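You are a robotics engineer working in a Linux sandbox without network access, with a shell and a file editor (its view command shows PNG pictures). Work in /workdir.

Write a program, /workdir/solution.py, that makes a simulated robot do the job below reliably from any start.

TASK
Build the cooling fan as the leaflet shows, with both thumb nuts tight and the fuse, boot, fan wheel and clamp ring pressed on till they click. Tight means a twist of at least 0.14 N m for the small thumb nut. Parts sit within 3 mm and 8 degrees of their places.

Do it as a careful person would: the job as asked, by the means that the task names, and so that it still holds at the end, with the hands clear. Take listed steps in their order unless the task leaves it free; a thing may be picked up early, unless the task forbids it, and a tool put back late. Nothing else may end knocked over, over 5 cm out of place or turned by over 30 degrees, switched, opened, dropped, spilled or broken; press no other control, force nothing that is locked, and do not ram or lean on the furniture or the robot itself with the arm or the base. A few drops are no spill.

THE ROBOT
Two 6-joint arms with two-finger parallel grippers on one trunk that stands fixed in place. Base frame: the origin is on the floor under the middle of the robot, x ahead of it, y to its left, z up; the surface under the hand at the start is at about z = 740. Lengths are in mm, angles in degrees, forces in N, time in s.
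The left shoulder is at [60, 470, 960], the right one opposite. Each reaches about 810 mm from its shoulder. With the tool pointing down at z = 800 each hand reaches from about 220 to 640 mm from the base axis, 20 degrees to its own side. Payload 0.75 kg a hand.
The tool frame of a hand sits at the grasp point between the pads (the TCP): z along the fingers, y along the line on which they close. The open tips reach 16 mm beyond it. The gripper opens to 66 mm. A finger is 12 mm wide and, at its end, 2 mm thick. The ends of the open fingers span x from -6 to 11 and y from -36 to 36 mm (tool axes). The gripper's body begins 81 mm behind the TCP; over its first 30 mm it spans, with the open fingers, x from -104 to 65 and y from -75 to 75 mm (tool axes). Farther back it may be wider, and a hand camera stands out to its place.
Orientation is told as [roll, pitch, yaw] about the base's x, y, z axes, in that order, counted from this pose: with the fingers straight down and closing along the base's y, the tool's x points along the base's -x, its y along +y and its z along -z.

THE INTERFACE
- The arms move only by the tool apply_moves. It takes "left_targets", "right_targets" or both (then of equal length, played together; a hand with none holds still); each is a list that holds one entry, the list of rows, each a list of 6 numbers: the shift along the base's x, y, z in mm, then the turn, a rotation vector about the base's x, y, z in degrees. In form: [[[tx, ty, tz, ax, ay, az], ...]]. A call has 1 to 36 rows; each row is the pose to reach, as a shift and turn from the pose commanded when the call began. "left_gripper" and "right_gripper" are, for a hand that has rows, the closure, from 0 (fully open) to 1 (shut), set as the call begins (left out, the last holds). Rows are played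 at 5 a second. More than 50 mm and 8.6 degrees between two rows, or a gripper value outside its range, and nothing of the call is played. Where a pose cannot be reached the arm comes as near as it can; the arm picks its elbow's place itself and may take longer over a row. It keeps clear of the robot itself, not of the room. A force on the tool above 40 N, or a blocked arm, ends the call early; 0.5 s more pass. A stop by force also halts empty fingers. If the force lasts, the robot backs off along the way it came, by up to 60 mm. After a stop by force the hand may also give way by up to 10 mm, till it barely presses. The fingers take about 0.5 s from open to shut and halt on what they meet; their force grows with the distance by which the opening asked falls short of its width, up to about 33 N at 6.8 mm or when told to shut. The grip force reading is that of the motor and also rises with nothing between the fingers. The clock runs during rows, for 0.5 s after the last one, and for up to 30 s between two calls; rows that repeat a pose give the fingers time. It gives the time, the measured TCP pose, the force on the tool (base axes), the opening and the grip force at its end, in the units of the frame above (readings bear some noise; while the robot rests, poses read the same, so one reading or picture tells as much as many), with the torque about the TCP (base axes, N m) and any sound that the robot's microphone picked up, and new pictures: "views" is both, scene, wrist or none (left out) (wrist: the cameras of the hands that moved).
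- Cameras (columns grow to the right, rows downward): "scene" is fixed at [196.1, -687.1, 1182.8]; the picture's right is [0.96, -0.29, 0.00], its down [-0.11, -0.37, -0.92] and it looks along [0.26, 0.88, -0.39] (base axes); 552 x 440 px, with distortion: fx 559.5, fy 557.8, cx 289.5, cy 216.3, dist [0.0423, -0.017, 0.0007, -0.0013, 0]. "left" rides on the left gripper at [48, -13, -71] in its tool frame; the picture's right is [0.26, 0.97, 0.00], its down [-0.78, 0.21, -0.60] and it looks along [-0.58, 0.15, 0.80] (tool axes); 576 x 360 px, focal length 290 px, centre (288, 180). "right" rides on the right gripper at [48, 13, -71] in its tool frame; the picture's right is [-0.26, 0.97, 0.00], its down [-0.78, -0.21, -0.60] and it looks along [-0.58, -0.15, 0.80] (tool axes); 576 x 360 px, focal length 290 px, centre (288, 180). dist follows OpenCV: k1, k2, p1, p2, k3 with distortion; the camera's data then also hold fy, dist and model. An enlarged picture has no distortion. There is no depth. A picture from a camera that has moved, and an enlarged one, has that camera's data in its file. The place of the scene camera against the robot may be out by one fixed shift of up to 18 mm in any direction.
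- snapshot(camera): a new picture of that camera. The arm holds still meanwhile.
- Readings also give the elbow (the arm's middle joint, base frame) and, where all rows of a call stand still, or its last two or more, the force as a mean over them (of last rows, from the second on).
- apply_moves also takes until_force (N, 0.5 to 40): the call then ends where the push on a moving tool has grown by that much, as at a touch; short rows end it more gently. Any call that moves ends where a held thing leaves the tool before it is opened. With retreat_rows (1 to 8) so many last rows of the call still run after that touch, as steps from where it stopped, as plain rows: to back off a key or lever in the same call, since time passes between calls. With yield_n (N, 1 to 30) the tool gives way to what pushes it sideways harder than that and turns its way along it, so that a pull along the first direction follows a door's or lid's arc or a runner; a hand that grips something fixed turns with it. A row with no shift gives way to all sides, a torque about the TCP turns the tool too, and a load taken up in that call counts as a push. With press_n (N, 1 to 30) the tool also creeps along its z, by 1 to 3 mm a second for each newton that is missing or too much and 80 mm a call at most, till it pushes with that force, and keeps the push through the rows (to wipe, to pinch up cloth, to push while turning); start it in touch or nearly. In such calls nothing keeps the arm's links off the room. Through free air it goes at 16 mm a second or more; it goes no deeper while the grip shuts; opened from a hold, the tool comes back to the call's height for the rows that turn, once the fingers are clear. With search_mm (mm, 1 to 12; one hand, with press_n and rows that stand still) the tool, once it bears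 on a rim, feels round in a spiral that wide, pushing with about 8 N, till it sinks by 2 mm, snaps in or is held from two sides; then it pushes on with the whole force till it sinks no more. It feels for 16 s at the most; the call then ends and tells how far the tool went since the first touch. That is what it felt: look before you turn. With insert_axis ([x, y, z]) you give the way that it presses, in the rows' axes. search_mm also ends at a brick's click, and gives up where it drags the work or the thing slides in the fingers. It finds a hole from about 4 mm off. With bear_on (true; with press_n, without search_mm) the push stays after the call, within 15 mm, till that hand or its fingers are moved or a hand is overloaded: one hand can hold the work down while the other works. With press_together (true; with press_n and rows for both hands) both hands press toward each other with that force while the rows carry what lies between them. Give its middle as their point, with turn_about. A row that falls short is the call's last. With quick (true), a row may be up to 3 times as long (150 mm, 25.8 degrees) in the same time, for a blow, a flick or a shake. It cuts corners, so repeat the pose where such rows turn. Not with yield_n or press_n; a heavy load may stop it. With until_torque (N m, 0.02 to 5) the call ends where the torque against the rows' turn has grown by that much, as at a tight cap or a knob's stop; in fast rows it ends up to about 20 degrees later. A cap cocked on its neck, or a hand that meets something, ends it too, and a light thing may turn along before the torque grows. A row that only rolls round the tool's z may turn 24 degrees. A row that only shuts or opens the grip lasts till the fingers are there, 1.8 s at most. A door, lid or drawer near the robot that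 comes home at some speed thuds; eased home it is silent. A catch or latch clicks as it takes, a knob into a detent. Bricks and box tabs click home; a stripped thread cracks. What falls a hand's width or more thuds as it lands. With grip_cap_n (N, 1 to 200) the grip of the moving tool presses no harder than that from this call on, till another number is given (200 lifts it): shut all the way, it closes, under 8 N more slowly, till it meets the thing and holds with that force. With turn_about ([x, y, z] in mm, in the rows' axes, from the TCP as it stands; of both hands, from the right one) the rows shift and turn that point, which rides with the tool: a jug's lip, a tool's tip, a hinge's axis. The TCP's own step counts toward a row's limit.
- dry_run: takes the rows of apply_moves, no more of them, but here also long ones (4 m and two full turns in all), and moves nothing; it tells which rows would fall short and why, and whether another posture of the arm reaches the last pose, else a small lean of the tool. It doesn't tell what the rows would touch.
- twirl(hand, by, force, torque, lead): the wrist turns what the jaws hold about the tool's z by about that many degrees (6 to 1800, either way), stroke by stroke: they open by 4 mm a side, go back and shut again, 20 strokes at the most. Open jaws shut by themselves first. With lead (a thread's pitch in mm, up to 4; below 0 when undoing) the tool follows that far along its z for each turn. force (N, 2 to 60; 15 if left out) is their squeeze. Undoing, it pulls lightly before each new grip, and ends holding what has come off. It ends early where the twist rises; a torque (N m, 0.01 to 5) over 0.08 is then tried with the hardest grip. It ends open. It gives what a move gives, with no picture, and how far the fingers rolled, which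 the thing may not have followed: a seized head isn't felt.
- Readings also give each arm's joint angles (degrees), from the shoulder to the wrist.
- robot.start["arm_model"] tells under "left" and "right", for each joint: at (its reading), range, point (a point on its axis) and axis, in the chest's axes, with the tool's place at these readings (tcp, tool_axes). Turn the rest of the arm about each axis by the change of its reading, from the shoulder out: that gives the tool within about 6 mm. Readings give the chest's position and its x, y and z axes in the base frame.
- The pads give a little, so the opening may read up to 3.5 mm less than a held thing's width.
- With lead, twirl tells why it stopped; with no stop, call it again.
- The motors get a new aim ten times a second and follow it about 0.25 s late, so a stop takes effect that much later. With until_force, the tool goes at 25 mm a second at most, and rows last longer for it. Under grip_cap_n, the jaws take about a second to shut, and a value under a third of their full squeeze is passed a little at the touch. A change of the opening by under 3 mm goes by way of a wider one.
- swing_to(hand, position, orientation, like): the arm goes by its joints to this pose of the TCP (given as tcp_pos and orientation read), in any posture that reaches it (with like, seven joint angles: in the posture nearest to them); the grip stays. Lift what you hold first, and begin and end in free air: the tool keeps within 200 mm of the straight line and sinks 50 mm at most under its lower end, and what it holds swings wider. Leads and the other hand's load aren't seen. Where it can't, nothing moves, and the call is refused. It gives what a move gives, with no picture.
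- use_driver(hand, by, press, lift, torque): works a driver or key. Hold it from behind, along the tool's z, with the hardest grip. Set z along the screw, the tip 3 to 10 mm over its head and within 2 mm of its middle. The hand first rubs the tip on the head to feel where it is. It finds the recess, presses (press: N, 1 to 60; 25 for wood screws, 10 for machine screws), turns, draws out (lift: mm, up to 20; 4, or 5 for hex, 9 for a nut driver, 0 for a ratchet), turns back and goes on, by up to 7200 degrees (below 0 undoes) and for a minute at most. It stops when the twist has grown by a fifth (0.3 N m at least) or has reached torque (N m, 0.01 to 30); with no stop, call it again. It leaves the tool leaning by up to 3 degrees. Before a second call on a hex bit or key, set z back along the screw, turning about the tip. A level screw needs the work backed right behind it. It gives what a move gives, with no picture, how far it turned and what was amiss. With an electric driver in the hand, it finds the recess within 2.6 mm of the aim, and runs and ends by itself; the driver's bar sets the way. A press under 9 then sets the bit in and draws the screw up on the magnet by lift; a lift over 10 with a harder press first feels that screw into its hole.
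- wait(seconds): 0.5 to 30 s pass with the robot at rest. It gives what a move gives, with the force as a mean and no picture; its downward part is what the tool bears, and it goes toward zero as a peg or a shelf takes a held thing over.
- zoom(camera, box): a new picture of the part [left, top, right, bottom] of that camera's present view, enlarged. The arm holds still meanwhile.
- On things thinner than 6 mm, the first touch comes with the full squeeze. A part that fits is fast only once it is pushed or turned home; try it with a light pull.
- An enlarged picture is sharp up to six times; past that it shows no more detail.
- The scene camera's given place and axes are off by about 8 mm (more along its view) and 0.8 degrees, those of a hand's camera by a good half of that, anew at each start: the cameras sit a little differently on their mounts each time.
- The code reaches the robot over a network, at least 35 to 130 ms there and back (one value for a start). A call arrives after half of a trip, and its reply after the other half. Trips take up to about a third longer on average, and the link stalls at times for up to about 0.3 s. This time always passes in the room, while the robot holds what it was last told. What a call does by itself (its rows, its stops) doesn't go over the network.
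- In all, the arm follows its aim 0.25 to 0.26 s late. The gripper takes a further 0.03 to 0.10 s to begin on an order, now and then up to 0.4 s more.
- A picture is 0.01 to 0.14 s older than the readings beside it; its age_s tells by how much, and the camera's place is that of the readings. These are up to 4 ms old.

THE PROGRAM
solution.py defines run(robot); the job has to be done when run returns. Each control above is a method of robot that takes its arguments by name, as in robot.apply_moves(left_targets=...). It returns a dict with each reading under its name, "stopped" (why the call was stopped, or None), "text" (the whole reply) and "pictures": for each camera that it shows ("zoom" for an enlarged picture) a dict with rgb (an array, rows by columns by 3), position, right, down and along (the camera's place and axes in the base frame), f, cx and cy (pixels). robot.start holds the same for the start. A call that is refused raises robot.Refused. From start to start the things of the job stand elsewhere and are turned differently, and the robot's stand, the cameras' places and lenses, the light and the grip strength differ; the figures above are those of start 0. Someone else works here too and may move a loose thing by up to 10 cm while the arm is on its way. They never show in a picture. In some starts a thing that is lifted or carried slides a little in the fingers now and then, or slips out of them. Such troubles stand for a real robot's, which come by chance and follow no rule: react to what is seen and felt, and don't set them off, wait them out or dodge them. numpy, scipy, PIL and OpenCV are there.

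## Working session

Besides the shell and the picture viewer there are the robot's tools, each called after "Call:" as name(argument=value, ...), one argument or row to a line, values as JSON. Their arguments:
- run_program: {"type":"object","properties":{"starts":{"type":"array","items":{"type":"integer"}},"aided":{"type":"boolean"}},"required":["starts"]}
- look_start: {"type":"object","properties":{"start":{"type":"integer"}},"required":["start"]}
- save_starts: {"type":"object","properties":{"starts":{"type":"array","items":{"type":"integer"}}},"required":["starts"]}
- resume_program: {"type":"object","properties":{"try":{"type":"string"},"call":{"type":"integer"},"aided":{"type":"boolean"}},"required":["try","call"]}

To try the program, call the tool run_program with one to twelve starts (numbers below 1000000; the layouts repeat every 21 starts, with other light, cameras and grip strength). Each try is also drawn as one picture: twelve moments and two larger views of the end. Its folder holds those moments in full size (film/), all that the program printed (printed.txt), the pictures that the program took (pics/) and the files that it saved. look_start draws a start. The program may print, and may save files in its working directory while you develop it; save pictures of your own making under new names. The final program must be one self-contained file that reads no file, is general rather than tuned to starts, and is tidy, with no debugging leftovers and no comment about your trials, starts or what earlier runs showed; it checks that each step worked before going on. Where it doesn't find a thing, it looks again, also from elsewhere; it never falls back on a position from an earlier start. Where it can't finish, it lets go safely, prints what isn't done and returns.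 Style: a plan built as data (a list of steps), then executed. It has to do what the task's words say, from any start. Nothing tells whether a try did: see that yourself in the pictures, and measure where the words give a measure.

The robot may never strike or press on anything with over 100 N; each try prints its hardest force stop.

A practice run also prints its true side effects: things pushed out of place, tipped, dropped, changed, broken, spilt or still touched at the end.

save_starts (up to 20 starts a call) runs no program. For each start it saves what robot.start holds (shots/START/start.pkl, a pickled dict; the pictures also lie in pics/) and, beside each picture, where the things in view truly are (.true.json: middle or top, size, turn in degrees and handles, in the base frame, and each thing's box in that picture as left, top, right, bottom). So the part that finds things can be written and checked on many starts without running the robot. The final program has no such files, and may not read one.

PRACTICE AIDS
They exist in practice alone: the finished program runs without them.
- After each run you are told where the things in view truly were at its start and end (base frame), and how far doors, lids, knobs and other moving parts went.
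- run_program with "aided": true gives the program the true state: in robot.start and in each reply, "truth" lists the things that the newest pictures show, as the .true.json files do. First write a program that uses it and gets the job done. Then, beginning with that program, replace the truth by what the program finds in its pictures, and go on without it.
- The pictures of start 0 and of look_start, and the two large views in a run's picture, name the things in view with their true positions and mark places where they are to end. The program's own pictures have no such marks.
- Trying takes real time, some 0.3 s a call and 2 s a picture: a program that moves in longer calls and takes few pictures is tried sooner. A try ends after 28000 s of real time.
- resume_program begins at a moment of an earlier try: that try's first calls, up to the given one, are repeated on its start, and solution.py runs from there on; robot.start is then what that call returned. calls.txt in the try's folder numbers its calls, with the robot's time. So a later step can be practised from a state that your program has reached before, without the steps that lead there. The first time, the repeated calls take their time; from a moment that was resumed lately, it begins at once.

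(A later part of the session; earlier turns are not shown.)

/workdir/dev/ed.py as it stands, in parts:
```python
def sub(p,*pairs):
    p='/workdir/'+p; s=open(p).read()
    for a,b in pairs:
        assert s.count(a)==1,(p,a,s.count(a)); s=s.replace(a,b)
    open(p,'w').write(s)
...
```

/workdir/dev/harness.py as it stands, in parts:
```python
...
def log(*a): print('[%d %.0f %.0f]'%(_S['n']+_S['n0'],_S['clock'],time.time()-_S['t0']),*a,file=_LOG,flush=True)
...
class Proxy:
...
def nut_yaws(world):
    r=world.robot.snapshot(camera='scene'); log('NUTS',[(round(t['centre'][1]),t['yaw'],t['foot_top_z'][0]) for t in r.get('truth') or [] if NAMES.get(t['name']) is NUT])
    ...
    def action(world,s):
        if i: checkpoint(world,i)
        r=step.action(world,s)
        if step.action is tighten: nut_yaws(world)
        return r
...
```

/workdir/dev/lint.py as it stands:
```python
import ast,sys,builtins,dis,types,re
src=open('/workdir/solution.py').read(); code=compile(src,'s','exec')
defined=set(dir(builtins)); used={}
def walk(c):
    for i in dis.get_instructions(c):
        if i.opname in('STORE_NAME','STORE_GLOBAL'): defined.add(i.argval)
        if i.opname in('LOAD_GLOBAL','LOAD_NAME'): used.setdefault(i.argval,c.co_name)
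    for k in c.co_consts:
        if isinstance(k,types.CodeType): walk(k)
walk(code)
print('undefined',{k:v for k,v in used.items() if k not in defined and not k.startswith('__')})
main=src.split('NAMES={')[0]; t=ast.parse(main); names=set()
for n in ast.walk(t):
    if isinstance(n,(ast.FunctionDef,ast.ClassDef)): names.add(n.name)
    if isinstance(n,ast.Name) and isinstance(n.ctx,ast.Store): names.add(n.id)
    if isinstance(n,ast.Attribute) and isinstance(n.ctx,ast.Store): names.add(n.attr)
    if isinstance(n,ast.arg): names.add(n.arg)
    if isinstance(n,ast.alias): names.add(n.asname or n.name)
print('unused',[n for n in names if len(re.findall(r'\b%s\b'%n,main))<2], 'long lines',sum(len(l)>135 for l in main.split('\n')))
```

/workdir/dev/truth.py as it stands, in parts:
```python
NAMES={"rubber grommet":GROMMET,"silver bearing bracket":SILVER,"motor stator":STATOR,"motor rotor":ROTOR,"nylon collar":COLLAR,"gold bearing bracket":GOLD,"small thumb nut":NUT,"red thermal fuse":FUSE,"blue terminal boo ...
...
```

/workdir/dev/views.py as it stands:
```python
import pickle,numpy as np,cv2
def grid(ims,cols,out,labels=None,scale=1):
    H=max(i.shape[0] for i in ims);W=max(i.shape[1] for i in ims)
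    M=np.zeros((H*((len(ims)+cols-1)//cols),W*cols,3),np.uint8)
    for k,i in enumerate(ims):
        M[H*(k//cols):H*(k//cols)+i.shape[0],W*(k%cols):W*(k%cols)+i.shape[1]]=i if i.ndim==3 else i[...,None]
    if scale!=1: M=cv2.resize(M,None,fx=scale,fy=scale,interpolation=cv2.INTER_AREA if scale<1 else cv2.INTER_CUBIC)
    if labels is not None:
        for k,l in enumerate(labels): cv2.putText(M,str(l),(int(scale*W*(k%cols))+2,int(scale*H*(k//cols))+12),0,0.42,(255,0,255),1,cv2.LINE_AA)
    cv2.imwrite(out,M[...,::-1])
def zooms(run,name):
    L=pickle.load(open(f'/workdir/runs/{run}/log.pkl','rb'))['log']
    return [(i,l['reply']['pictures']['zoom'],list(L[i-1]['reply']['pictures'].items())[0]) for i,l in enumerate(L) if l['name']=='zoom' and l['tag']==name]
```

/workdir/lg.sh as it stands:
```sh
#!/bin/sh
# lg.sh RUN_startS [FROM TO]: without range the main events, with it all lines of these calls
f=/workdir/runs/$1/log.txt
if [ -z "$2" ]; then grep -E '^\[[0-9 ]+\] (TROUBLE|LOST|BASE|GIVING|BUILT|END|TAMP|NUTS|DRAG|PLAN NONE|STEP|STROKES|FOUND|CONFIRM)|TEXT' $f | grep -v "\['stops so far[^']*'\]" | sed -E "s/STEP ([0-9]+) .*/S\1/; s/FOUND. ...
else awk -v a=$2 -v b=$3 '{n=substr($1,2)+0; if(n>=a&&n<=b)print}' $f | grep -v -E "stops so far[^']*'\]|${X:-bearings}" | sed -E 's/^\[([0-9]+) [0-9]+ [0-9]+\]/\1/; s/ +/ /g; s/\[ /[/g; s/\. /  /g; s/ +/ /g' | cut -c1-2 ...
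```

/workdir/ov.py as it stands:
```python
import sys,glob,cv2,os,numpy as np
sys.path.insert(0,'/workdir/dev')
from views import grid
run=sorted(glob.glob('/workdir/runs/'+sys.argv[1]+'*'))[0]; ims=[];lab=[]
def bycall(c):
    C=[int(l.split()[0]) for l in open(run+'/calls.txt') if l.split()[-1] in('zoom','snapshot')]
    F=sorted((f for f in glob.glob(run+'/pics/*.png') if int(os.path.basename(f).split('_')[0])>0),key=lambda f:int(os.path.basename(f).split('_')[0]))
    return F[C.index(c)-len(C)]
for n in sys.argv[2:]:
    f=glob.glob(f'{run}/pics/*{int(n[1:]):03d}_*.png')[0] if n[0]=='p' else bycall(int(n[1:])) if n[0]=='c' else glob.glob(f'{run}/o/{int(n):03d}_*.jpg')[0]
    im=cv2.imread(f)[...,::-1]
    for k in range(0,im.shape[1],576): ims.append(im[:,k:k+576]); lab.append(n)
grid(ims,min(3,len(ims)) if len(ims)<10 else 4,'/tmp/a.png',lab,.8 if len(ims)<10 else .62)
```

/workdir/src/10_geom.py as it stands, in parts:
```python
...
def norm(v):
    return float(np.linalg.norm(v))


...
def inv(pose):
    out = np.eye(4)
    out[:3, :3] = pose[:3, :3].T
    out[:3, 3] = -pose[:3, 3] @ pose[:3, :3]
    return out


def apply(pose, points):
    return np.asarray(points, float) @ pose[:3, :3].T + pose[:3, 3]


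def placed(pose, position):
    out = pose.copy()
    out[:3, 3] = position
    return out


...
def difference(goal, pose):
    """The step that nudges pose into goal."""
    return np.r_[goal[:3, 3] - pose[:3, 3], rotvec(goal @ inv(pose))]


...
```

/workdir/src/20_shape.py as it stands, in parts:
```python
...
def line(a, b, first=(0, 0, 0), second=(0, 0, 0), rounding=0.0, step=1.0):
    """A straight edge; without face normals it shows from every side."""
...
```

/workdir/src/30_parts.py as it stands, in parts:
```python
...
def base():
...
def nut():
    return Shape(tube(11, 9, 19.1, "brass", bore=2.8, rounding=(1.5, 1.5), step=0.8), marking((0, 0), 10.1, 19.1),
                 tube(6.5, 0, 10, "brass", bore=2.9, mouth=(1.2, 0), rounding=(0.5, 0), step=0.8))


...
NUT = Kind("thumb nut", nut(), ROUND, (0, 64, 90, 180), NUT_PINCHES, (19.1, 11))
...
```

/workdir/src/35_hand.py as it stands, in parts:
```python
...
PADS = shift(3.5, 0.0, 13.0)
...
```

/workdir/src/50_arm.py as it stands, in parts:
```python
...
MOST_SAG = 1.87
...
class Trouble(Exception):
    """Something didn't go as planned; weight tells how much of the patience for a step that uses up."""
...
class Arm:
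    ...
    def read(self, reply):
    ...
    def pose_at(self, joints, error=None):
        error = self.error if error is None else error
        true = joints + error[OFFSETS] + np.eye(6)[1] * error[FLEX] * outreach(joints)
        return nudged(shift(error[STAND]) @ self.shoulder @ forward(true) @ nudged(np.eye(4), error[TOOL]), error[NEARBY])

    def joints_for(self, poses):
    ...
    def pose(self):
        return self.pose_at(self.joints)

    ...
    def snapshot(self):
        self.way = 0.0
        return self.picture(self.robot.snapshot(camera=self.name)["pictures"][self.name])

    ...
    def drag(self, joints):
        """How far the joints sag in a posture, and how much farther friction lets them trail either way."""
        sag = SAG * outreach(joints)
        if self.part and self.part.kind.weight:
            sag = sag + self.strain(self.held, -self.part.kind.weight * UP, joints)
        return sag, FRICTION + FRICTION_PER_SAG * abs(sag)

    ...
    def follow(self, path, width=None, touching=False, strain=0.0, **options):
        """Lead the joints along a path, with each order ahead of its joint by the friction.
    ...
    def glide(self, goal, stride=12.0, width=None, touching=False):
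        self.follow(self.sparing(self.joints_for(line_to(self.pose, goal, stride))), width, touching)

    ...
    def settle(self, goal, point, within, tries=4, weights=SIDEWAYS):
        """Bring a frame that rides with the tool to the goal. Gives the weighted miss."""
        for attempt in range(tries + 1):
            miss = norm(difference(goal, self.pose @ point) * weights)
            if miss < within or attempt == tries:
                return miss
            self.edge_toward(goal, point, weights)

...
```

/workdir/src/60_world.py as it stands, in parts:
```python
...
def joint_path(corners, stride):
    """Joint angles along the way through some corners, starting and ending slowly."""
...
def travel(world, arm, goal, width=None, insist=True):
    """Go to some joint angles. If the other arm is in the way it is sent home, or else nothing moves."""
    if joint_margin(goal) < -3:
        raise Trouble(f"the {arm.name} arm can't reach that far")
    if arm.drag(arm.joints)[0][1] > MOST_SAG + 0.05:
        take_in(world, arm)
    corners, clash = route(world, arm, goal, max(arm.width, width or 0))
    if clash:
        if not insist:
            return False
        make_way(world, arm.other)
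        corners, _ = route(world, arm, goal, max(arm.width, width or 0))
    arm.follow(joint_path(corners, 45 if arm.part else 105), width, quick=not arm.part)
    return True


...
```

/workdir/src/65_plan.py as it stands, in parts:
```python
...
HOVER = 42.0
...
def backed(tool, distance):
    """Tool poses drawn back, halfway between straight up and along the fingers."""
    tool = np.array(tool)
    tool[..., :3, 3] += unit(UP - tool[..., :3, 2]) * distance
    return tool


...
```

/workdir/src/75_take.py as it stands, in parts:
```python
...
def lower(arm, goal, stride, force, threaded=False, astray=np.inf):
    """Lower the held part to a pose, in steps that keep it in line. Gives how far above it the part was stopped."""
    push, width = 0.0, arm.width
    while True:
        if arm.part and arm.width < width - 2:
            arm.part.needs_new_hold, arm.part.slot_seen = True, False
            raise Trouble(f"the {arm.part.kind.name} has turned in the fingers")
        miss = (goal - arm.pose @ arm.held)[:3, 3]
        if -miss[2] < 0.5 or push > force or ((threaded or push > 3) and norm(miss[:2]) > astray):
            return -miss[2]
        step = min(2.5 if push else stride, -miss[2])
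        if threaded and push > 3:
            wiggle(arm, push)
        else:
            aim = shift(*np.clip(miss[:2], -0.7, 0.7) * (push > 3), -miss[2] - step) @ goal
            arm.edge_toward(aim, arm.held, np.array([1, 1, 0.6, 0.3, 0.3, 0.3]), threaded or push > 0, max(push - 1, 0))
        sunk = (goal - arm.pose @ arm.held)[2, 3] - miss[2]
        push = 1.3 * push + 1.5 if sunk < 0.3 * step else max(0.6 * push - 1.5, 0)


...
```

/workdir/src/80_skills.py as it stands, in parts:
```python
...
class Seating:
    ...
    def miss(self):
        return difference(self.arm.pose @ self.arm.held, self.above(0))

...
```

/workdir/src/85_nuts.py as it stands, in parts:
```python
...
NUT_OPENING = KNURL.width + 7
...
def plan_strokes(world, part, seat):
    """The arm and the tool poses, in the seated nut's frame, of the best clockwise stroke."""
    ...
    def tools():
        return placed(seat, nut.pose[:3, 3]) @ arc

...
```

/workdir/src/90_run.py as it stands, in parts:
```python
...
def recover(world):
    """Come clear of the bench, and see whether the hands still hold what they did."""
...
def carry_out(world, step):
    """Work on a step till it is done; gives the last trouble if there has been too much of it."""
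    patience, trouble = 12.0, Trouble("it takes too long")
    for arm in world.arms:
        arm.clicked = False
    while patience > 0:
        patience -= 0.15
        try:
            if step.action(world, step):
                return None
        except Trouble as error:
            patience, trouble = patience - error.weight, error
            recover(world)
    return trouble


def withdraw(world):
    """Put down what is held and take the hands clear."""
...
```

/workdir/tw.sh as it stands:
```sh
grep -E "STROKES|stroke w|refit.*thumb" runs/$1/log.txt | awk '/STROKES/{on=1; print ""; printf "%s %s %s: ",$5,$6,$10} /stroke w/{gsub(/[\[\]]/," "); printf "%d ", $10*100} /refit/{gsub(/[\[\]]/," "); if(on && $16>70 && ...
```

```bash
cd /workdir; for s in 20 0 19 7 8 10 12 13; do sh tw.sh 043_start$s | grep . | sed 's/(z7[6-9][^)]*) //g' | awk '{printf "%s %s %s ...",$1,$2,$3; for(i=NF-15;i<=NF;i++) printf " %s",$i; print ""}'; done
```

```text
left 12 35: ... 4 8 (z74.9) 5 13 5 4 (z74.2) 11 7 17 33 (z73.8) 38 17 31
right 16 25: ... 7 4 (z75.6) 6 3 5 5 (z74.5) 3 4 5 27 (z73.8) 36 15 30
left 23 15: ... 1 6 5 4 8 10 (z75.7) 4 10 7 9 (z74.3) 7 31 28 23
left 12 5: ... 3 4 (z75.) 6 7 5 4 (z74.4) -2 3 11 24 (z73.9) 28 10 26
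left 18 15: ... 8 10 8 (z75.1) 11 5 7 7 (z73.7) 11 30 20 28 (z73.5) 18 26
left 7 20: ... 7 3 4 (z74.) 10 7 1 13 (z73.7) 17 31 28 13 (z73.7) 11 28
left 16 30: ... 11 (z75.6) 9 10 9 7 (z74.6) 11 8 7 16 (z73.7) 24 13 23 28
right 12 35: ... 5 10 (z74.9) 9 9 8 8 (z74.2) 11 10 17 26 (z73.9) 15 22 22
left 17 25: ... 8 8 4 (z74.4) 10 15 23 14 (z73.8) 22 11 15 23 (z73.8) 8 19
right 15 25: ... 6 10 4 (z73.9) 22 25 9 15 (z73.9) 18 11 17 18 (z73.8) 12 17
left 18 15: ... 4 5 (z73.6) 7 16 28 14 (z73.4) 19 19 18 26 (z73.5) 10 14 26
right 15 30: ... 9 7 8 14 (z74.6) 3 8 10 10 (z73.9) 11 18 26 23 (z73.5) 25
left 17 15: ... 7 8 7 (z75.2) 8 7 7 8 (z74.1) 9 6 19 28 (z73.4) 22 21
right 13 35: ... 9 9 6 9 (z75.4) 6 8 9 11 (z74.5) 11 23 37 19 (z74.5) 28
left 18 15: ... 3 6 5 7 (z74.4) 6 23 12 25 (z74.1) 20 12 26 12 (z74.1) 20
right 12 30: ... 8 23 (z73.4) 8 13 18 18 (z73.4) 17 18 12 21 (z73.4) 14 14 24
```

```bash
cd /workdir; X='bearings|wiggle|CHECKP|edge' N=34 ./lg.sh 043_start20 386 452 | cut -c1-190;  X='bearings|wiggle|CHECKP' N=16 ./lg.sh 043_start20 1306 1322 | cut -c1-170; X='bearings|wiggle|CHECKP' N=14 ./lg.sh 043_start12 1130 1143 | cut -c1-170
```

```text
386 DRAG over -4 None [0 0 0.] base [-30.8 -5.2] 2.5
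386 STEP 5 put the stator on the studs
387 PLAN stator [-189 310 7.] T12 left (26, 0, 21.3) az 157 lean 13 -> [-280 126 -8.] T11 az -90 lean 14 [-55 27 113 -13 31 -135.] 52 1.2s
388 travel left [-32 29 97 1 68 -13.] True
391 refit o032 stator sc 0.73 sh 0.90 gr -0.4 [-201.1 317.4 -6.8] tilt 11 [-10.4 3.1] yaw -21.6 moved [0.7 2.1 1 0.9 0.5 0.1] TRUE d[0 2 2.] T11 Y-112 z[-20 33.]
392 glide [-173 306 47.4] miss [0.6 -0.6 0.7 -0.1 -0.2 -0.2] F [-0 -0 2.]
394 refit o033 stator sc 0.73 sh 0.89 gr -0.9 [-201.2 316 -6.8] tilt 11 [-10.4 3.5] yaw -21.6 moved [-0.2 -1.4 1.3 0.3 -0.2 0.1] TRUE d[0 1 2.] T11 Y-112 z[-20 33.]
395 glide [-174.8 305.3 33.5] miss [-0 -0.3 -0.1 -0.2 0.1 0.4] F [1 -1 3.]
397 grip 0.0 -> 37.8 7.4 moved [-0.4 0.4 -0.6 0.2 0.3 -0.3]
398 grip 0.0 -> 37.8 28.0 moved [-0 -0 -0 -0 0 0.]
399 glide [-175.5 305.7 40.1] miss [0.3 -0.5 0.7 0.2 0.1 0.1] F [0 -1 -8.]
400 glide [-175.2 305.2 65.3] miss [1 -0.7 1.4 -0.1 0.1 -0.2] F [0 0 -8.]
403 refit o034 stator sc 0.69 sh 0.86 gr -1.0 [-200 314.7 29.7] tilt 11 [-10.2 3.7] yaw -21.8 moved [-0.1 0.1 0.4 0 -0.1 -0.1] TRUE d[-2 0 0.] T11 Y-112 z[17 70.]
404 PLAN stator [-186 309 45.] T11 left (26, 0, 21.3) az 157 lean 14 -> [-280 126 -8.] T11 az -89 lean 14 [-55 27 113 -14 30 -135.] 52 1.0s
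405 travel left [-55 23 113 -12 35 -137.] True
408 refit o035 stator sc 0.70 sh 0.87 gr 0.5 [-280.3 125.5 20.1] tilt 10 [-0 -10.4] yaw 90.1 moved [-0.1 0.1 -1.1 0 0 -0 ] TRUE d[-0 -1 -0.] T11 Y0 z[9 61.]
409 glide [-280 153.2 33.1] miss [-1.5 1.1 -2.2 0.2 0.4 -0.3] F [-2 3 -1.]
414 grip 44.8 -> 44.8 0.2 moved [0 0 0.2 0.2 -0.2 0.1]
415 glide [-280 156.9 71.4] miss [0.6 0.4 -1.6 -0 -0.2 -0.1] F [0 -2 -4.]
418 refit o036 stator sc 0.69 sh 0.92 gr 0.0 [-280.3 124.1 -8.6] tilt 11 [-0.4 -10.7] yaw 90.6 moved [-0.9 0.1 -0.5 -0.3 -0.5 0.5] TRUE d[-1 -0 -0.] T11 Y1 z[-20 33.]
419 PLAN stator [-281 139 6.] T11 right (26, 0, 21.3) az 90 lean 40 -> [-43 -6 40.] T0 az 2 lean 30 [47 57 48 -24 59 55.] 8.0 0.7s
420 travel left [-8 -25 118 0 70 0.] True
421 travel right [61 40 86 49 27 -68.] True
424 refit o037 stator sc 0.78 sh 0.72 gr -0.3 [-280.2 124.4 -7.6] tilt 11 [0.6 -11.2] yaw 90.8 moved [0.2 0.3 0.5 0.3 0.6 0.3] TRUE d[-0 -0 1.] T11 Y1 z[-20 33.]
425 glide [-280.1 133.9 47.1] miss [0.3 -0.4 -0.1 -0.2 0.3 -0.2] F [-3 -5 3.]
427 refit o038 stator sc 0.79 sh 0.75 gr -0.7 [-279.2 125.8 -9 ] tilt 12 [0.4 -11.4] yaw 91.0 moved [0.9 1.1 -1.2 0.5 0 0.4] TRUE d[1 1 -0.] T11 Y1 z[-20 33.]
428 glide [-279.3 140.4 32 ] miss [0.2 -0.3 0.5 0.1 -0.3 0 ] F [-3 -5 3.]
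433 grip 0.0 -> 37.8 5.7 moved [-0.2 0.7 0 0 0.1 -0.1]
434 grip 0.0 -> 37.8 28.6 moved [0 0 -0 0 -0 0.]
435 glide [-278.8 142.8 39.8] miss [-1.7 -1.4 -0.2 -0.4 0.4 0 ] F [4 7 -8.]
436 glide [-280.5 141.4 65.9] miss [-1.4 -2.6 -1.5 -0.6 0.2 -0 ] F [-0 1 -7.]
439 refit o039 stator sc 0.75 sh 0.79 gr -0.9 [-282 121.4 28.5] tilt 11 [0.9 -10.5] yaw 91.1 moved [0 -0 1.2 0.3 -0.2 0.4] TRUE d[1 -1 1.] T10 Y1 z[16 68.]
440 PLAN stator [-282 137 44.] T11 right (26, 0, 21.3) az 91 lean 40 -> [-43 -6 40.] T0 az 2 lean 29 [47 57 47 -23 59 54.] 8.0 0.2s
441 travel right [47 54 41 -21 68 49.] True
1306 edge [-44 -5 128.6] [-1.5 1.5 0.5] p0 F [-1 0 2] 18.2
1307 edge [-43.4 -5.6 125.6] [-1.2 1.4 0.1] p0 F [1 0 3] 18.2
1308 edge [-43.6 -5.8 123.4] [-0.8 1.2 0 ] p0 F [2 1 2] 18.2
1312 refit o176 clamp ring sc 0.74 sh 0.91 gr 7.8 [-44.6 -5.3 122.8] tilt 2 [2.2 0.4] yaw 46.6 moved [-1.1 0.5 -0.1 0.3 0.8 -0 ] TRUE d[1 -0 -1.] T1 Y168 z[123 132.]
1313 TEXT apply_moves ['heard: snap']
1313 edge [-43.4 -4.9 122.1] [-0.2 1.1 0.4] p0 F [1 1 4] 18.2
1314 edge [-43.2 -4.8 122 ] [-0.1 0.9 0.5] p0 F [3 2 5] 18.2
1315 TEXT apply_moves ['heard: pop']
1315 edge [-43.6 -5 121.9] [-0.4 0.9 0.6] p0 F [-1 -1 7] 18.2
1317 grip 25.2 -> 25.3 0.1 moved [0.9 0.5 0.8 0 -0.4 0 ]
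1318 glide [-56.6 -21.6 179.6] miss [-0.8 -0.2 -1.4 -0.3 0.4 0.2] F [6 5 -2.]
1130 refit o122 clamp ring sc 0.74 sh 0.93 gr 1.0 [-10.9 -0.1 123.3] tilt 2 [1.5 0.4] yaw 57.4 moved [0.3 0.5 -0.2 -1.1 1.9 0 ] TRUE d[1 -0 -0.] T1 Y-143 z[123 132.]
1131 edge [-10.3 1.1 124 ] [-0.2 1.1 0.4] p0 F [2 1 2] 18.4
1132 TEXT apply_moves ['heard: snap']
1132 edge [-10.6 0.1 122.1] [-0.6 1 0.4] p0 F [-2 -3 4] 18.4
1133 edge [-10.5 0.3 122.3] [-0.6 1 0.4] p0 F [2 2 3] 18.4
1134 edge [-10.3 0.1 122.2] [-0.4 1.2 0.4] p0 F [4 3 5] 18.4
1137 TEXT apply_moves ['heard: pop']
1138 grip 25.4 -> 25.5 0.0 moved [-0.9 2.2 0.6 0.2 -0.2 0 ]
1139 glide [-20.1 -12.7 180.9] miss [0 -1.8 1.4 -0.1 -0.1 -0.2] F [3 5 -2.]
```

```bash
cd /workdir; X='wiggle|CHECKP|edge' N=34 ./lg.sh 043_start20 441 452 | cut -c1-190; X='bearings|wiggle|CHECKP|edge|travel|thumb|collar|rotor|gold|fuse|boot|wheel|ring' N=34 ./lg.sh 043_start20 453 535 | cut -c1-190; python ov.py 043_start20 40 c446
```

```text
441 travel right [47 54 41 -21 68 49.] True
442 travel left [-23 49 50 -34 79 79.] True
447 bearings right None [0 0 0 0 0 0.]
447 bearings right 0.85 [-2 -0.47 -1.49 0 -0.53 0.33]
447 bearings left 0.68 [2.34 -0.8 0.51 -0.05 0.36 -0.07]
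447 refit o040 stator sc 0.71 sh 0.90 gr 2.2 [-42 -8.6 93.6] tilt 2 [-1.8 -0.4] yaw 2.3 moved [2.6 -1.2 -8.3 0.5 -1.4 -0.3] TRUE d[1 -2 -1.] T2 Y-88 z[87 128.]
447 TROUBLE Trouble('the stator has slid in the fingers') ['carry_out', 'action', 'fit_part', 'arrive', 'make_sure']
449 glide [-21.3 -6.9 148.6] miss [-1.2 0.2 2 0.4 0.2 -0.1] F [1 2 -8.]
450 PLAN stator [-27 -8 121.] T2 right (26, 0, 21.3) az 3 lean 29 -> [-43 -6 40.] T0 az 2 lean 28 [46 59 42 -21 64 51.] 0.0 0.1s
451 TEXT apply_moves ['stopped in row 15 (right hand): the held thing left the tool; the commanded pose is now the measured one']
451 TROUBLE Stopped('the right arm was stopped: stopped in row 15 (right hand): the held thing left the tool; the commanded pose is now the measured one') ['carry_out', 'action', 'fit_part',
452 LOST stator [-83 -146 139.]
493 FOUND stator [-69 -164 27.] T23 MISSING []
494 PLAN stator [-69 -164 27.] T23 right (26, 0, 22.6) az 11 lean 49 -> [-43 -6 40.] T0 az 2 lean 45 [50 51 67 -51 44 -98.] 20.0 0.5s
498 refit o061 stator sc 0.68 sh 0.98 gr 1.1 [-84 -157.7 15.4] tilt 23 [-3.2 -22.5] yaw -9.0 moved [0.7 -0.5 -0.8 0.5 0.3 0.4] TRUE d[1 -1 -0.] T23 Y-99 z[-7 60.]
499 glide [-78.7 -173.1 58.5] miss [-1 0.6 -0.7 -0.2 -0 -0.1] F [-3 -2 3.]
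501 refit o062 stator sc 0.67 sh 0.89 gr 1.4 [-84.3 -157.5 15.8] tilt 24 [-3.1 -23 ] yaw -8.8 moved [-0.4 0.2 0.4 0.5 0 0.1] TRUE d[1 -1 0.] T23 Y-99 z[-7 60.]
502 glide [-73.2 -171.8 45.6] miss [-0.1 -0.8 -0.5 0 -0.1 -0 ] F [-5 -3 3.]
507 grip 0.0 -> 48.0 6.1 moved [0 -0.6 -0.3 -0.2 -0 -0 ]
508 grip 0.0 -> 47.7 28.0 moved [0.3 0 0 -0.2 -0 0.1]
509 grip 52.0 -> 51.5 0.1 moved [0.1 4 2.7 0.1 -0.5 0.8]
510 glide [-86.2 -175 83.2] miss [-3.2 5.7 -1.7 0.1 0.2 0.4] F [5 3 -5.]
513 refit o063 stator sc 0.73 sh 0.83 gr 0.6 [-85 -152.4 4.3] tilt 11 [-10.8 1.9] yaw -9.7 moved [-0.7 5.1 -11.5 -25.3 -7.4 -3 ] TRUE d[0 -2 1.] T11 Y-100 z[-8 45.]
513 TROUBLE Trouble('the fingers missed the stator') ['carry_out', 'action', 'fit_part', 'pick', 'grasp']
515 PLAN stator [-71 -155 19.] T11 right (26, 0, 22.6) az -9 lean 36 -> [-43 -6 40.] T0 az 2 lean 25 [46 59 43 -18 64 -129.] 12.0 1.3s
519 inspect -> False
521 refit o065 stator sc 0.77 sh 0.95 gr -0.3 [-85.2 -152.1 5.5] tilt 9 [-9.3 1.8] yaw -9.9 moved [-0.2 0.3 1.2 0.1 1.5 -0.2] TRUE d[0 -2 2.] T11 Y-100 z[-8 45.]
522 glide [-79.3 -153.1 57.2] miss [-1.1 2.7 -0.2 0.3 0.2 0 ] F [-5 -4 2.]
524 refit o066 stator sc 0.72 sh 0.84 gr 1.1 [-85 -151.7 4 ] tilt 10 [-10.2 2 ] yaw -9.9 moved [-0.2 0.4 -0.6 -0.1 0.1 -0 ] TRUE d[0 -1 0.] T11 Y-100 z[-8 45.]
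525 glide [-75.2 -153.4 42.6] miss [-0.8 1.1 0.5 0.3 0.2 0 ] F [-4 -4 3.]
529 grip 0.0 -> 38.1 5.0 moved [0.1 0.2 -0.1 -0.3 -0.1 0 ]
530 grip 0.0 -> 37.8 28.4 moved [0.2 0 -0.1 0.1 -0.1 -0.1]
531 glide [-73.7 -152.6 49.7] miss [-0.4 -1 0.3 -0.2 0.1 -0.1] F [6 4 -9.]
532 glide [-74.1 -153.6 145 ] miss [-1.3 -1.5 0.9 -0.1 -0.1 -0.3] F [2 0 -8.]
535 refit o067 stator sc 0.72 sh 0.75 gr -1.0 [-85.8 -153.2 113.4] tilt 11 [-10.3 2.6] yaw -10.6 moved [0.5 0 2.2 -0.2 0.3 -0.5] TRUE d[-0 -1 3.] T11 Y-101 z[99 152.]
```

View /tmp/a.png

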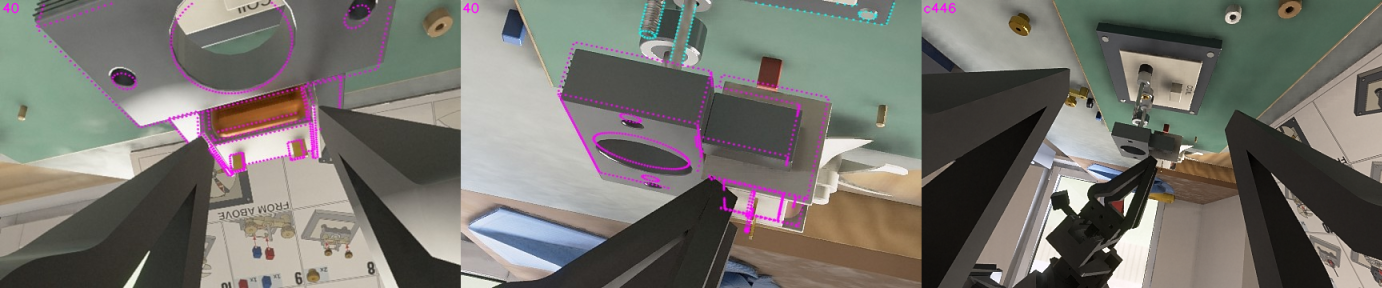

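```bash
cd /workdir; sed -n 108,175p dev/harness.py; sed -n 225,312p src/50_arm.py
```

```text
def _(f,part,pose,picture,screens):
    r=f(part,pose,picture,screens); flush_fit(); log(' slot',part.slot_seen,rotvec(r).round()); return r
for _n in ('check_seat','inspect','measure_load','bed_down'):
    def _w(f,*a,_n=_n,**k):
        try: r=f(*a,**k)
        finally: flush_fit()
        if r is not True and r is not np.True_: log(' '+_n,'->',r)
        return r
    wrapf(G,_n)(_w)
@wrapf(G,'plan_tamp')
def _(f,*a):
    arm,p=f(*a); log('TAMP',arm.name,'az %d lean %d'%(heading(p[:3,2]),180-tilt_of(p))); return arm,p
def nut_yaws(world):
    r=world.robot.snapshot(camera='scene'); log('NUTS',[(round(t['centre'][1]),t['yaw'],t['foot_top_z'][0]) for t in r.get('truth') or [] if NAMES.get(t['name']) is NUT])
@wrapf(G,'plan_strokes')
def _(f,*a):
    arm,p=f(*a); log('STROKES',arm.name,len(p),'az %d..%d lean %d'%(heading(p[0][:3,2]),heading(p[-1][:3,2]),180-tilt_of(p[0]))); return arm,p
@wrapf(G,'recover')
def _(f,world):
    import sys; flush_fit(); e=sys.exc_info()[1]; log('TROUBLE',repr(e),[x.name for x in traceback.extract_tb(e.__traceback__) if x.name not in('_','<lambda>','_w')] if e else '')
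    _S['troubles']=_S.get('troubles',0)+1
    if _S['troubles']>MAX_TROUBLES: raise Abort()
    f(world)
MAX_TROUBLES=14; STOP_AT=99
def state_of(w):
    return dict(base=w.robot_base,fan=w.base,parts=[(p.kind.name,{k:v for k,v in p.__dict__.items() if k!='kind'}) for p in w.parts],last_seen={k.name:v for k,v in w.last_seen.items()},kit=_S.get('kit'),
      arms=[({k:v for k,v in a.__dict__.items() if k not in('robot','other','part','lens','reply','pinch')},w.parts.index(a.part) if a.part in w.parts else None,a.part.kind.pinches.index(a.pinch) if a.part else None) for a in w.arms])
def set_state(w,st):
    K={k.name:k for k in KIT}
    w.assembly=list(BASE.pieces); w.place_base(st['fan']); w.robot_base=st['base']; w.parts=[Part(K[n],**{k:v for k,v in d.items() if k in Part.__dataclass_fields__}) for n,d in st['parts']]; w.last_seen={K[k]:v for k,v in st['last_seen'].items()}
    for p in w.parts:
        if p.is_landmark: w.build_in(p,min((s.seat for s in PLAN if s.kind is p.kind),key=lambda s:norm(apply(w.base@s,p.shape.middle)-p.middle)))
    for a,(d,i,j) in zip(w.arms,st['arms']):
        a.__dict__.update(d); a.part=None if i is None else w.parts[i]; a.pinch=a.part and a.part.kind.pinches[j]
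def ckey(r): return '/workdir/ckpt/%s_%s_%s.pkl'%(r['clock'],'_'.join(map(str,r['left_tcp_pos'])),'_'.join(map(str,r['right_tcp_pos'])))
def checkpoint(w,tag):
    w.pause(); os.makedirs('/workdir/ckpt',exist_ok=True); pickle.dump((state_of(w),tag,_S['n']+_S['n0']),open(ckey(w.arms[0].reply),'wb')); log(' CHECKPOINT',tag)
def restore(w):
    v=lambda f:np.array(os.path.basename(f)[:-4].split('_'),float)
    f=min(glob.glob('/workdir/ckpt/*.pkl'),key=lambda f:(max(norm(v(f)-v(ckey(w.robot.start))),.6),-os.path.getmtime(f)))
    st,tag,_S['n0']=pickle.load(open(f,'rb')); set_state(w,st); log('RESTORED',tag,'off by %.1f'%norm(v(f)-v(ckey(w.robot.start))))
    if st['kit'] is not None: _S['kit']=st['kit']
    return tag
def logged(step,i):
    def action(world,s):
        if i: checkpoint(world,i)
        r=step.action(world,s)
        if step.action is tighten: nut_yaws(world)
        return r
    return replace(step,action=action)
def dev_world(robot):
    robot=Proxy(robot)
    if robot.start['clock']>0: robot.start['pictures']=pickle.load(open('/workdir/shots/0/start.pkl','rb'))['pictures']
    w=_S['world']=World(robot)
    if robot.start['clock']>0: return w,restore(w)
    if any(t['name']=='fan bracket' for t in robot.start.get('truth') or []): _S['kit']=inv(true_kit(robot.start['truth']))
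    return w,0
def dev_steps(): return PLAN
@wrapf(G,'plan_drag')
def _(f,world):
    r=f(world); log('DRAG over %.0f'%overreach(world,world.base),r[0] and r[0].name,r[1].round(),'base',world.base[:2,3].round(1),'%.1f'%heading(world.base[:3,0])); return r
def run(robot):
    w,first=dev_world(robot)
    try:
        for i,step in list(enumerate(dev_steps()))[first:STOP_AT]:
            log('STEP',i,step.task); t=carry_out(w,logged(step,i))
            if t: log('GIVING UP',t); print('giving up',step.task,t); break
        else: log('BUILT'); print('built')
            options[f"{self.name}_targets"] = [[difference(forward(row), origin).tolist() for row in batch]]
            self.call("apply_moves", **options)
            self.ordered = batch[-1]
            self.forget(norm(difference(forward(self.joints), before) * (1, 1, 1, 3, 3, 3)) + 1)
            if self.reply["stopped"] or "out of reach" in self.reply["text"]:
                self.ordered, self.order_is_known = self.joints - SAG / 4, False
                raise Stopped(f"the {self.name} arm was stopped: {self.reply['stopped'] or 'out of reach'}")

    def strain(self, point, force, joints=None):
        """By how much the orders must lead for a frame on the tool to push with a force."""
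        rates = joint_rates(self.joints if joints is None else joints, point)[:3]
        return np.degrees(force) / 1000 @ self.shoulder[:3, :3] @ rates / STIFFNESS

    def drag(self, joints):
        """How far the joints sag in a posture, and how much farther friction lets them trail either way."""
        sag = SAG * outreach(joints)
        if self.part and self.part.kind.weight:
            sag = sag + self.strain(self.held, -self.part.kind.weight * UP, joints)
        return sag, FRICTION + FRICTION_PER_SAG * abs(sag)

    @property
    def is_overloaded(self):
        return self.drag(self.joints)[0][1] > MOST_SAG

    def follow(self, path, width=None, touching=False, strain=0.0, **options):
        """Lead the joints along a path, with each order ahead of its joint by the friction.

        Orders count from the ones before, so a miss in free air is taken as a sign of where they have got to.
        """
        last, orders = self.joints, []
        slack = self.ordered + self.drag(last)[0] - last
        for joints in np.array(path) + strain:
            sag, friction = self.drag(joints)
            slack, way = np.clip(slack, -1.3 * friction, 1.3 * friction), np.sign(joints - last)
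            slack += way * np.maximum(friction - way * slack, 0) * np.clip(abs(joints - last) / 0.08, 0, 0.95)
            orders.append(joints - sag + slack)
            last = joints
        self.send(orders, width, **options)
        if not touching:
            self.ordered = self.ordered + 0.35 * np.clip(self.joints - last - slack + np.clip(slack, -friction, friction), -0.8, 0.8)

    def sparing(self, path):
        """A short path, changed so that the elbow and the wrist do the lifting if the load is too much for the shoulder."""
        if not self.is_overloaded:
            return path
        rates = joint_rates(self.joints, self.held)
        instead = np.insert(np.linalg.pinv(np.delete(rates, 1, 1)) @ rates[:, 1], 1, -1)
        return path + np.outer(np.minimum(np.array(path)[:, 1] - self.joints[1] + 0.1, 0), instead)

    def glide(self, goal, stride=12.0, width=None, touching=False):
        self.follow(self.sparing(self.joints_for(line_to(self.pose, goal, stride))), width, touching)

    def edge_toward(self, goal, point, weights, touching=False, push=0.0):
        """One fine step of a frame that rides with the tool. Joints move only where that is worth their friction."""
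        miss = difference(goal, self.pose @ point) * weights
        rates = np.kron(np.eye(2), self.shoulder[:3, :3]) @ joint_rates(self.joints, point) * np.c_[weights]
        sag, friction = self.drag(self.joints)
        slack, steps = np.clip(self.ordered + sag - self.joints, -friction, friction), []
        for moving in itertools.product((0, 1), repeat=6):
            used = rates * moving
            step = np.linalg.solve(used.T @ used + 0.02 * np.eye(6), used.T @ miss)
            scatter = (0.02 + 0.1 * abs(np.sign(step) * friction - slack)) * np.linalg.norm(used, axis=0)
            steps.append((norm(miss - used @ step) ** 2 + norm(scatter) ** 2, step))
        path = self.sparing([self.joints + min(steps[1:], key=lambda entry: entry[0])[1]])
        self.follow(path, None, touching, self.strain(point, -push * UP))

    def settle(self, goal, point, within, tries=4, weights=SIDEWAYS):
        """Bring a frame that rides with the tool to the goal. Gives the weighted miss."""
        for attempt in range(tries + 1):
            miss = norm(difference(goal, self.pose @ point) * weights)
            if miss < within or attempt == tries:
                return miss
            self.edge_toward(goal, point, weights)

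    def grip(self, width, **options):
        """Set the opening and leave the orders as they are."""
        self.send([self.ordered], width, **options)

    def swing_to(self, joints):
        """Go through free air to joint angles, by a move that also fixes what is ordered."""
        pose = self.stand @ forward(joints)
        orientation = Rotation.from_matrix((pose @ TOOL_DOWN)[:3, :3]).as_euler("xyz", degrees=True)
        self.call("swing_to", hand=self.name, position=pose[:3, 3].tolist(), orientation=orientation.tolist(),
                  like=self.reply[f"{self.name}_joint angles"])
        self.ordered, self.order_is_known = joints, True
        self.forget(100)
```

```bash
cd /workdir; python - <<'EOF'
exec(open('/workdir/dev/ed.py').read())
sub('src/60_world.py',('''    if arm.drag(arm.joints)[0][1] > MOST_SAG + 0.05:
''','''    if arm.drag(arm.joints)[0][1] > MOST_SAG + 0.05 and norm(difference(arm.pose_at(goal), arm.pose)) > 50:
'''))
sub('src/75_take.py',('''    """Lower the held part to a pose, in steps that keep it in line. Gives how far above it the part was stopped."""
    push, width = 0.0, arm.width
''','''    """Lower the held part to a pose or till it clicks, in steps that keep it in line. Gives how far above the pose it ends."""
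    push, width, had_clicked = 0.0, arm.width, arm.clicked
'''),('''        if -miss[2] < 0.5 or push > force or ((threaded or push > 3) and norm(miss[:2]) > astray):
''','''        is_astray = (threaded or push > 3) and norm(miss[:2]) > astray
        if -miss[2] < 0.5 or push > force or is_astray or (arm.clicked and not had_clicked):
'''))
sub('src/90_run.py',('''        except Trouble as error:
            patience, trouble = patience - error.weight, error
            recover(world)
''','''        except Trouble as error:
            patience, trouble = patience - error.weight, error
            recover(world)
        except (ArithmeticError, LookupError, ValueError, cv2.error) as error:
            patience, trouble = patience - 2, Trouble(f"what it sees makes no sense ({error})")
            recover(world)
'''))
sub('dev/harness.py',('''        if step.action is tighten: nut_yaws(world)
''','''        if step.action is tighten:
            if PROBE: probe(world,step); step.action(world,s)
            nut_yaws(world)
'''),('''def logged(step,i):''','''PROBE=True
def probe(world,step):
    seat=world.base@step.seat; nut=min((p for p in world.parts if p.kind is NUT),key=lambda p:norm(p.middle-seat[:3,3]))
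    def yaw():
        c=apply(inv(world.robot_base),nut.middle); T=[t for t in world.robot.snapshot(camera=arm.name).get('truth') or [] if NAMES.get(t['name']) is NUT and norm(np.array(t['centre'][:2])-c[:2])<30]
        return round(T[0]['yaw']) if T else None
    arm,arc=plan_strokes(world,nut,seat); tools=placed(seat,nut.pose[:3,3])@arc; k=min(len(arc)-1,12); out=[]
    arm.glide(tools[0],10); arm.settle(tools[0]@PADS,PADS,1.8,2); J=arm.joints_for(tools[:k+1]); arm.follow(joint_path(J,110),NUT_OPENING,quick=True)
    y0=yaw(); arm.follow([arm.joints,arm.joints,*joint_path(J[::-1],110)],0,True,quick=True); out.append('y%s'%yaw())
    for f in np.arange(.5,k+.01,.5):
        arm.follow([[np.interp(f,np.arange(k+1),c) for c in J.T]],touching=True); out.append('%d'%round(100*arm.torque[2]))
        if f%2==0: out.append('y%s'%yaw())
    log('PROBE',arm.name,'grip %.0f'%arm.squeeze,'tight',y0,*out)
    arm.follow([arm.joints,*joint_path(J[::-1],110)],NUT_OPENING,quick=True); arm.glide(backed(arm.pose,HOVER))
def logged(step,i):'''))
EOF
./build.sh; awk 'length>130{print FILENAME":"FNR": "length": "$0}' src/*.py; cat dev/lint.py | tail -5; sed -n 1,30p src/10_geom.py
```

```text
2804 solution.py
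src/40_vision.py:180: 132:                 views.append((picture, drawn, scale, np.kron(which, np.c_[(outward * drawn.normals).sum(1), scale * drawn.normals]),
src/50_arm.py:264: 133:             self.ordered = self.ordered + 0.35 * np.clip(self.joints - last - slack + np.clip(slack, -friction, friction), -0.8, 0.8)
src/60_world.py:177: 136:             arm.learn(inv(fit.pose) @ before, to_hand @ np.linalg.inv(fit.information) @ to_hand.T + np.linalg.inv(sureness(0.1, 0.06)))
src/60_world.py:280: 134:     steps = np.array(list(itertools.product((0, -2, 2), (0,) if arm.is_overloaded else (0, -2, 2), (0, -3, 3), [0], (0, -4, 4), [0])))
src/65_plan.py:174: 131:         likely = (tools[..., 2, 2] < (-0.25 if index == seat else -0.5)) & (abs(tools[..., 2, 1]) < (0.75 if index == 0 else 0.25))
src/65_plan.py:213: 136:             return Move(world.arms[keys[0][1]], holds[keys[0][2]], start, end, openings[keys[0]], keys[1][0] == seat, openings[keys[1]])
src/70_find.py:33: 135:     guesses = [shift(x, y, 0) @ turn(0, 0, yaw) for x in range(-120, 121, 60) for y in range(-280, 281, 70) for yaw in range(-8, 9, 4)]
src/70_find.py:194: 134:     match = np.average([np.log(0.04 + np.percentile(group, 65)) for group in groups], weights=[len(group) ** 0.5 for group in groups])
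src/70_find.py:241: 135:     gaps = np.min([part.cloud[:, 2] - TABLE, *[shape.distance(apply(inv(pose), part.cloud)) for shape, pose in world.screens(but)]], 0)
src/70_find.py:257: 131:             slid = sorted(((match * colour_match(shape, pose, picture, screens), pose) for match, pose in slid[:4 + 4 * is_small]),
src/70_find.py:346: 141:         fits = [refit(world, part, [view], 5, Fit(part.pose, information=sureness(3, 3))) for view in views if view.scale(part.middle) > 1.7]
src/75_take.py:16: 138:         if part.slot_seen or angle_between((pose @ end)[:3, 2], points[0] - picture.eye) > 62 or not picture.shows(points, screens).all():
src/80_skills.py:206: 131:     part = min(parts, key=lambda part: (not world.holder(part), len(part.failed_grips) // 2, norm(part.middle - step.seat[:3, 3])))
    if isinstance(n,ast.Name) and isinstance(n.ctx,ast.Store): names.add(n.id)
    if isinstance(n,ast.Attribute) and isinstance(n.ctx,ast.Store): names.add(n.attr)
    if isinstance(n,ast.arg): names.add(n.arg)
    if isinstance(n,ast.alias): names.add(n.asname or n.name)
print('unused',[n for n in names if len(re.findall(r'\b%s\b'%n,main))<2], 'long lines',sum(len(l)>135 for l in main.split('\n')))
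import contextlib
import copy
import functools
import itertools
import re
from dataclasses import dataclass, field, replace

import cv2
import numpy as np
from scipy.linalg import block_diag
from scipy.spatial import ConvexHull, cKDTree
from scipy.spatial.transform import Rotation

# ---------------------------------------------------------------------------
# Poses: 4 x 4 matrices, in mm and degrees
# ---------------------------------------------------------------------------

UP = np.array([0.0, 0.0, 1.0])


def unit(v):
    v = np.asarray(v, float)
    return v / (np.linalg.norm(v, axis=-1, keepdims=True) + 1e-12)


def norm(v):
    return float(np.linalg.norm(v))


def wrap(angle, period=360.0):
```

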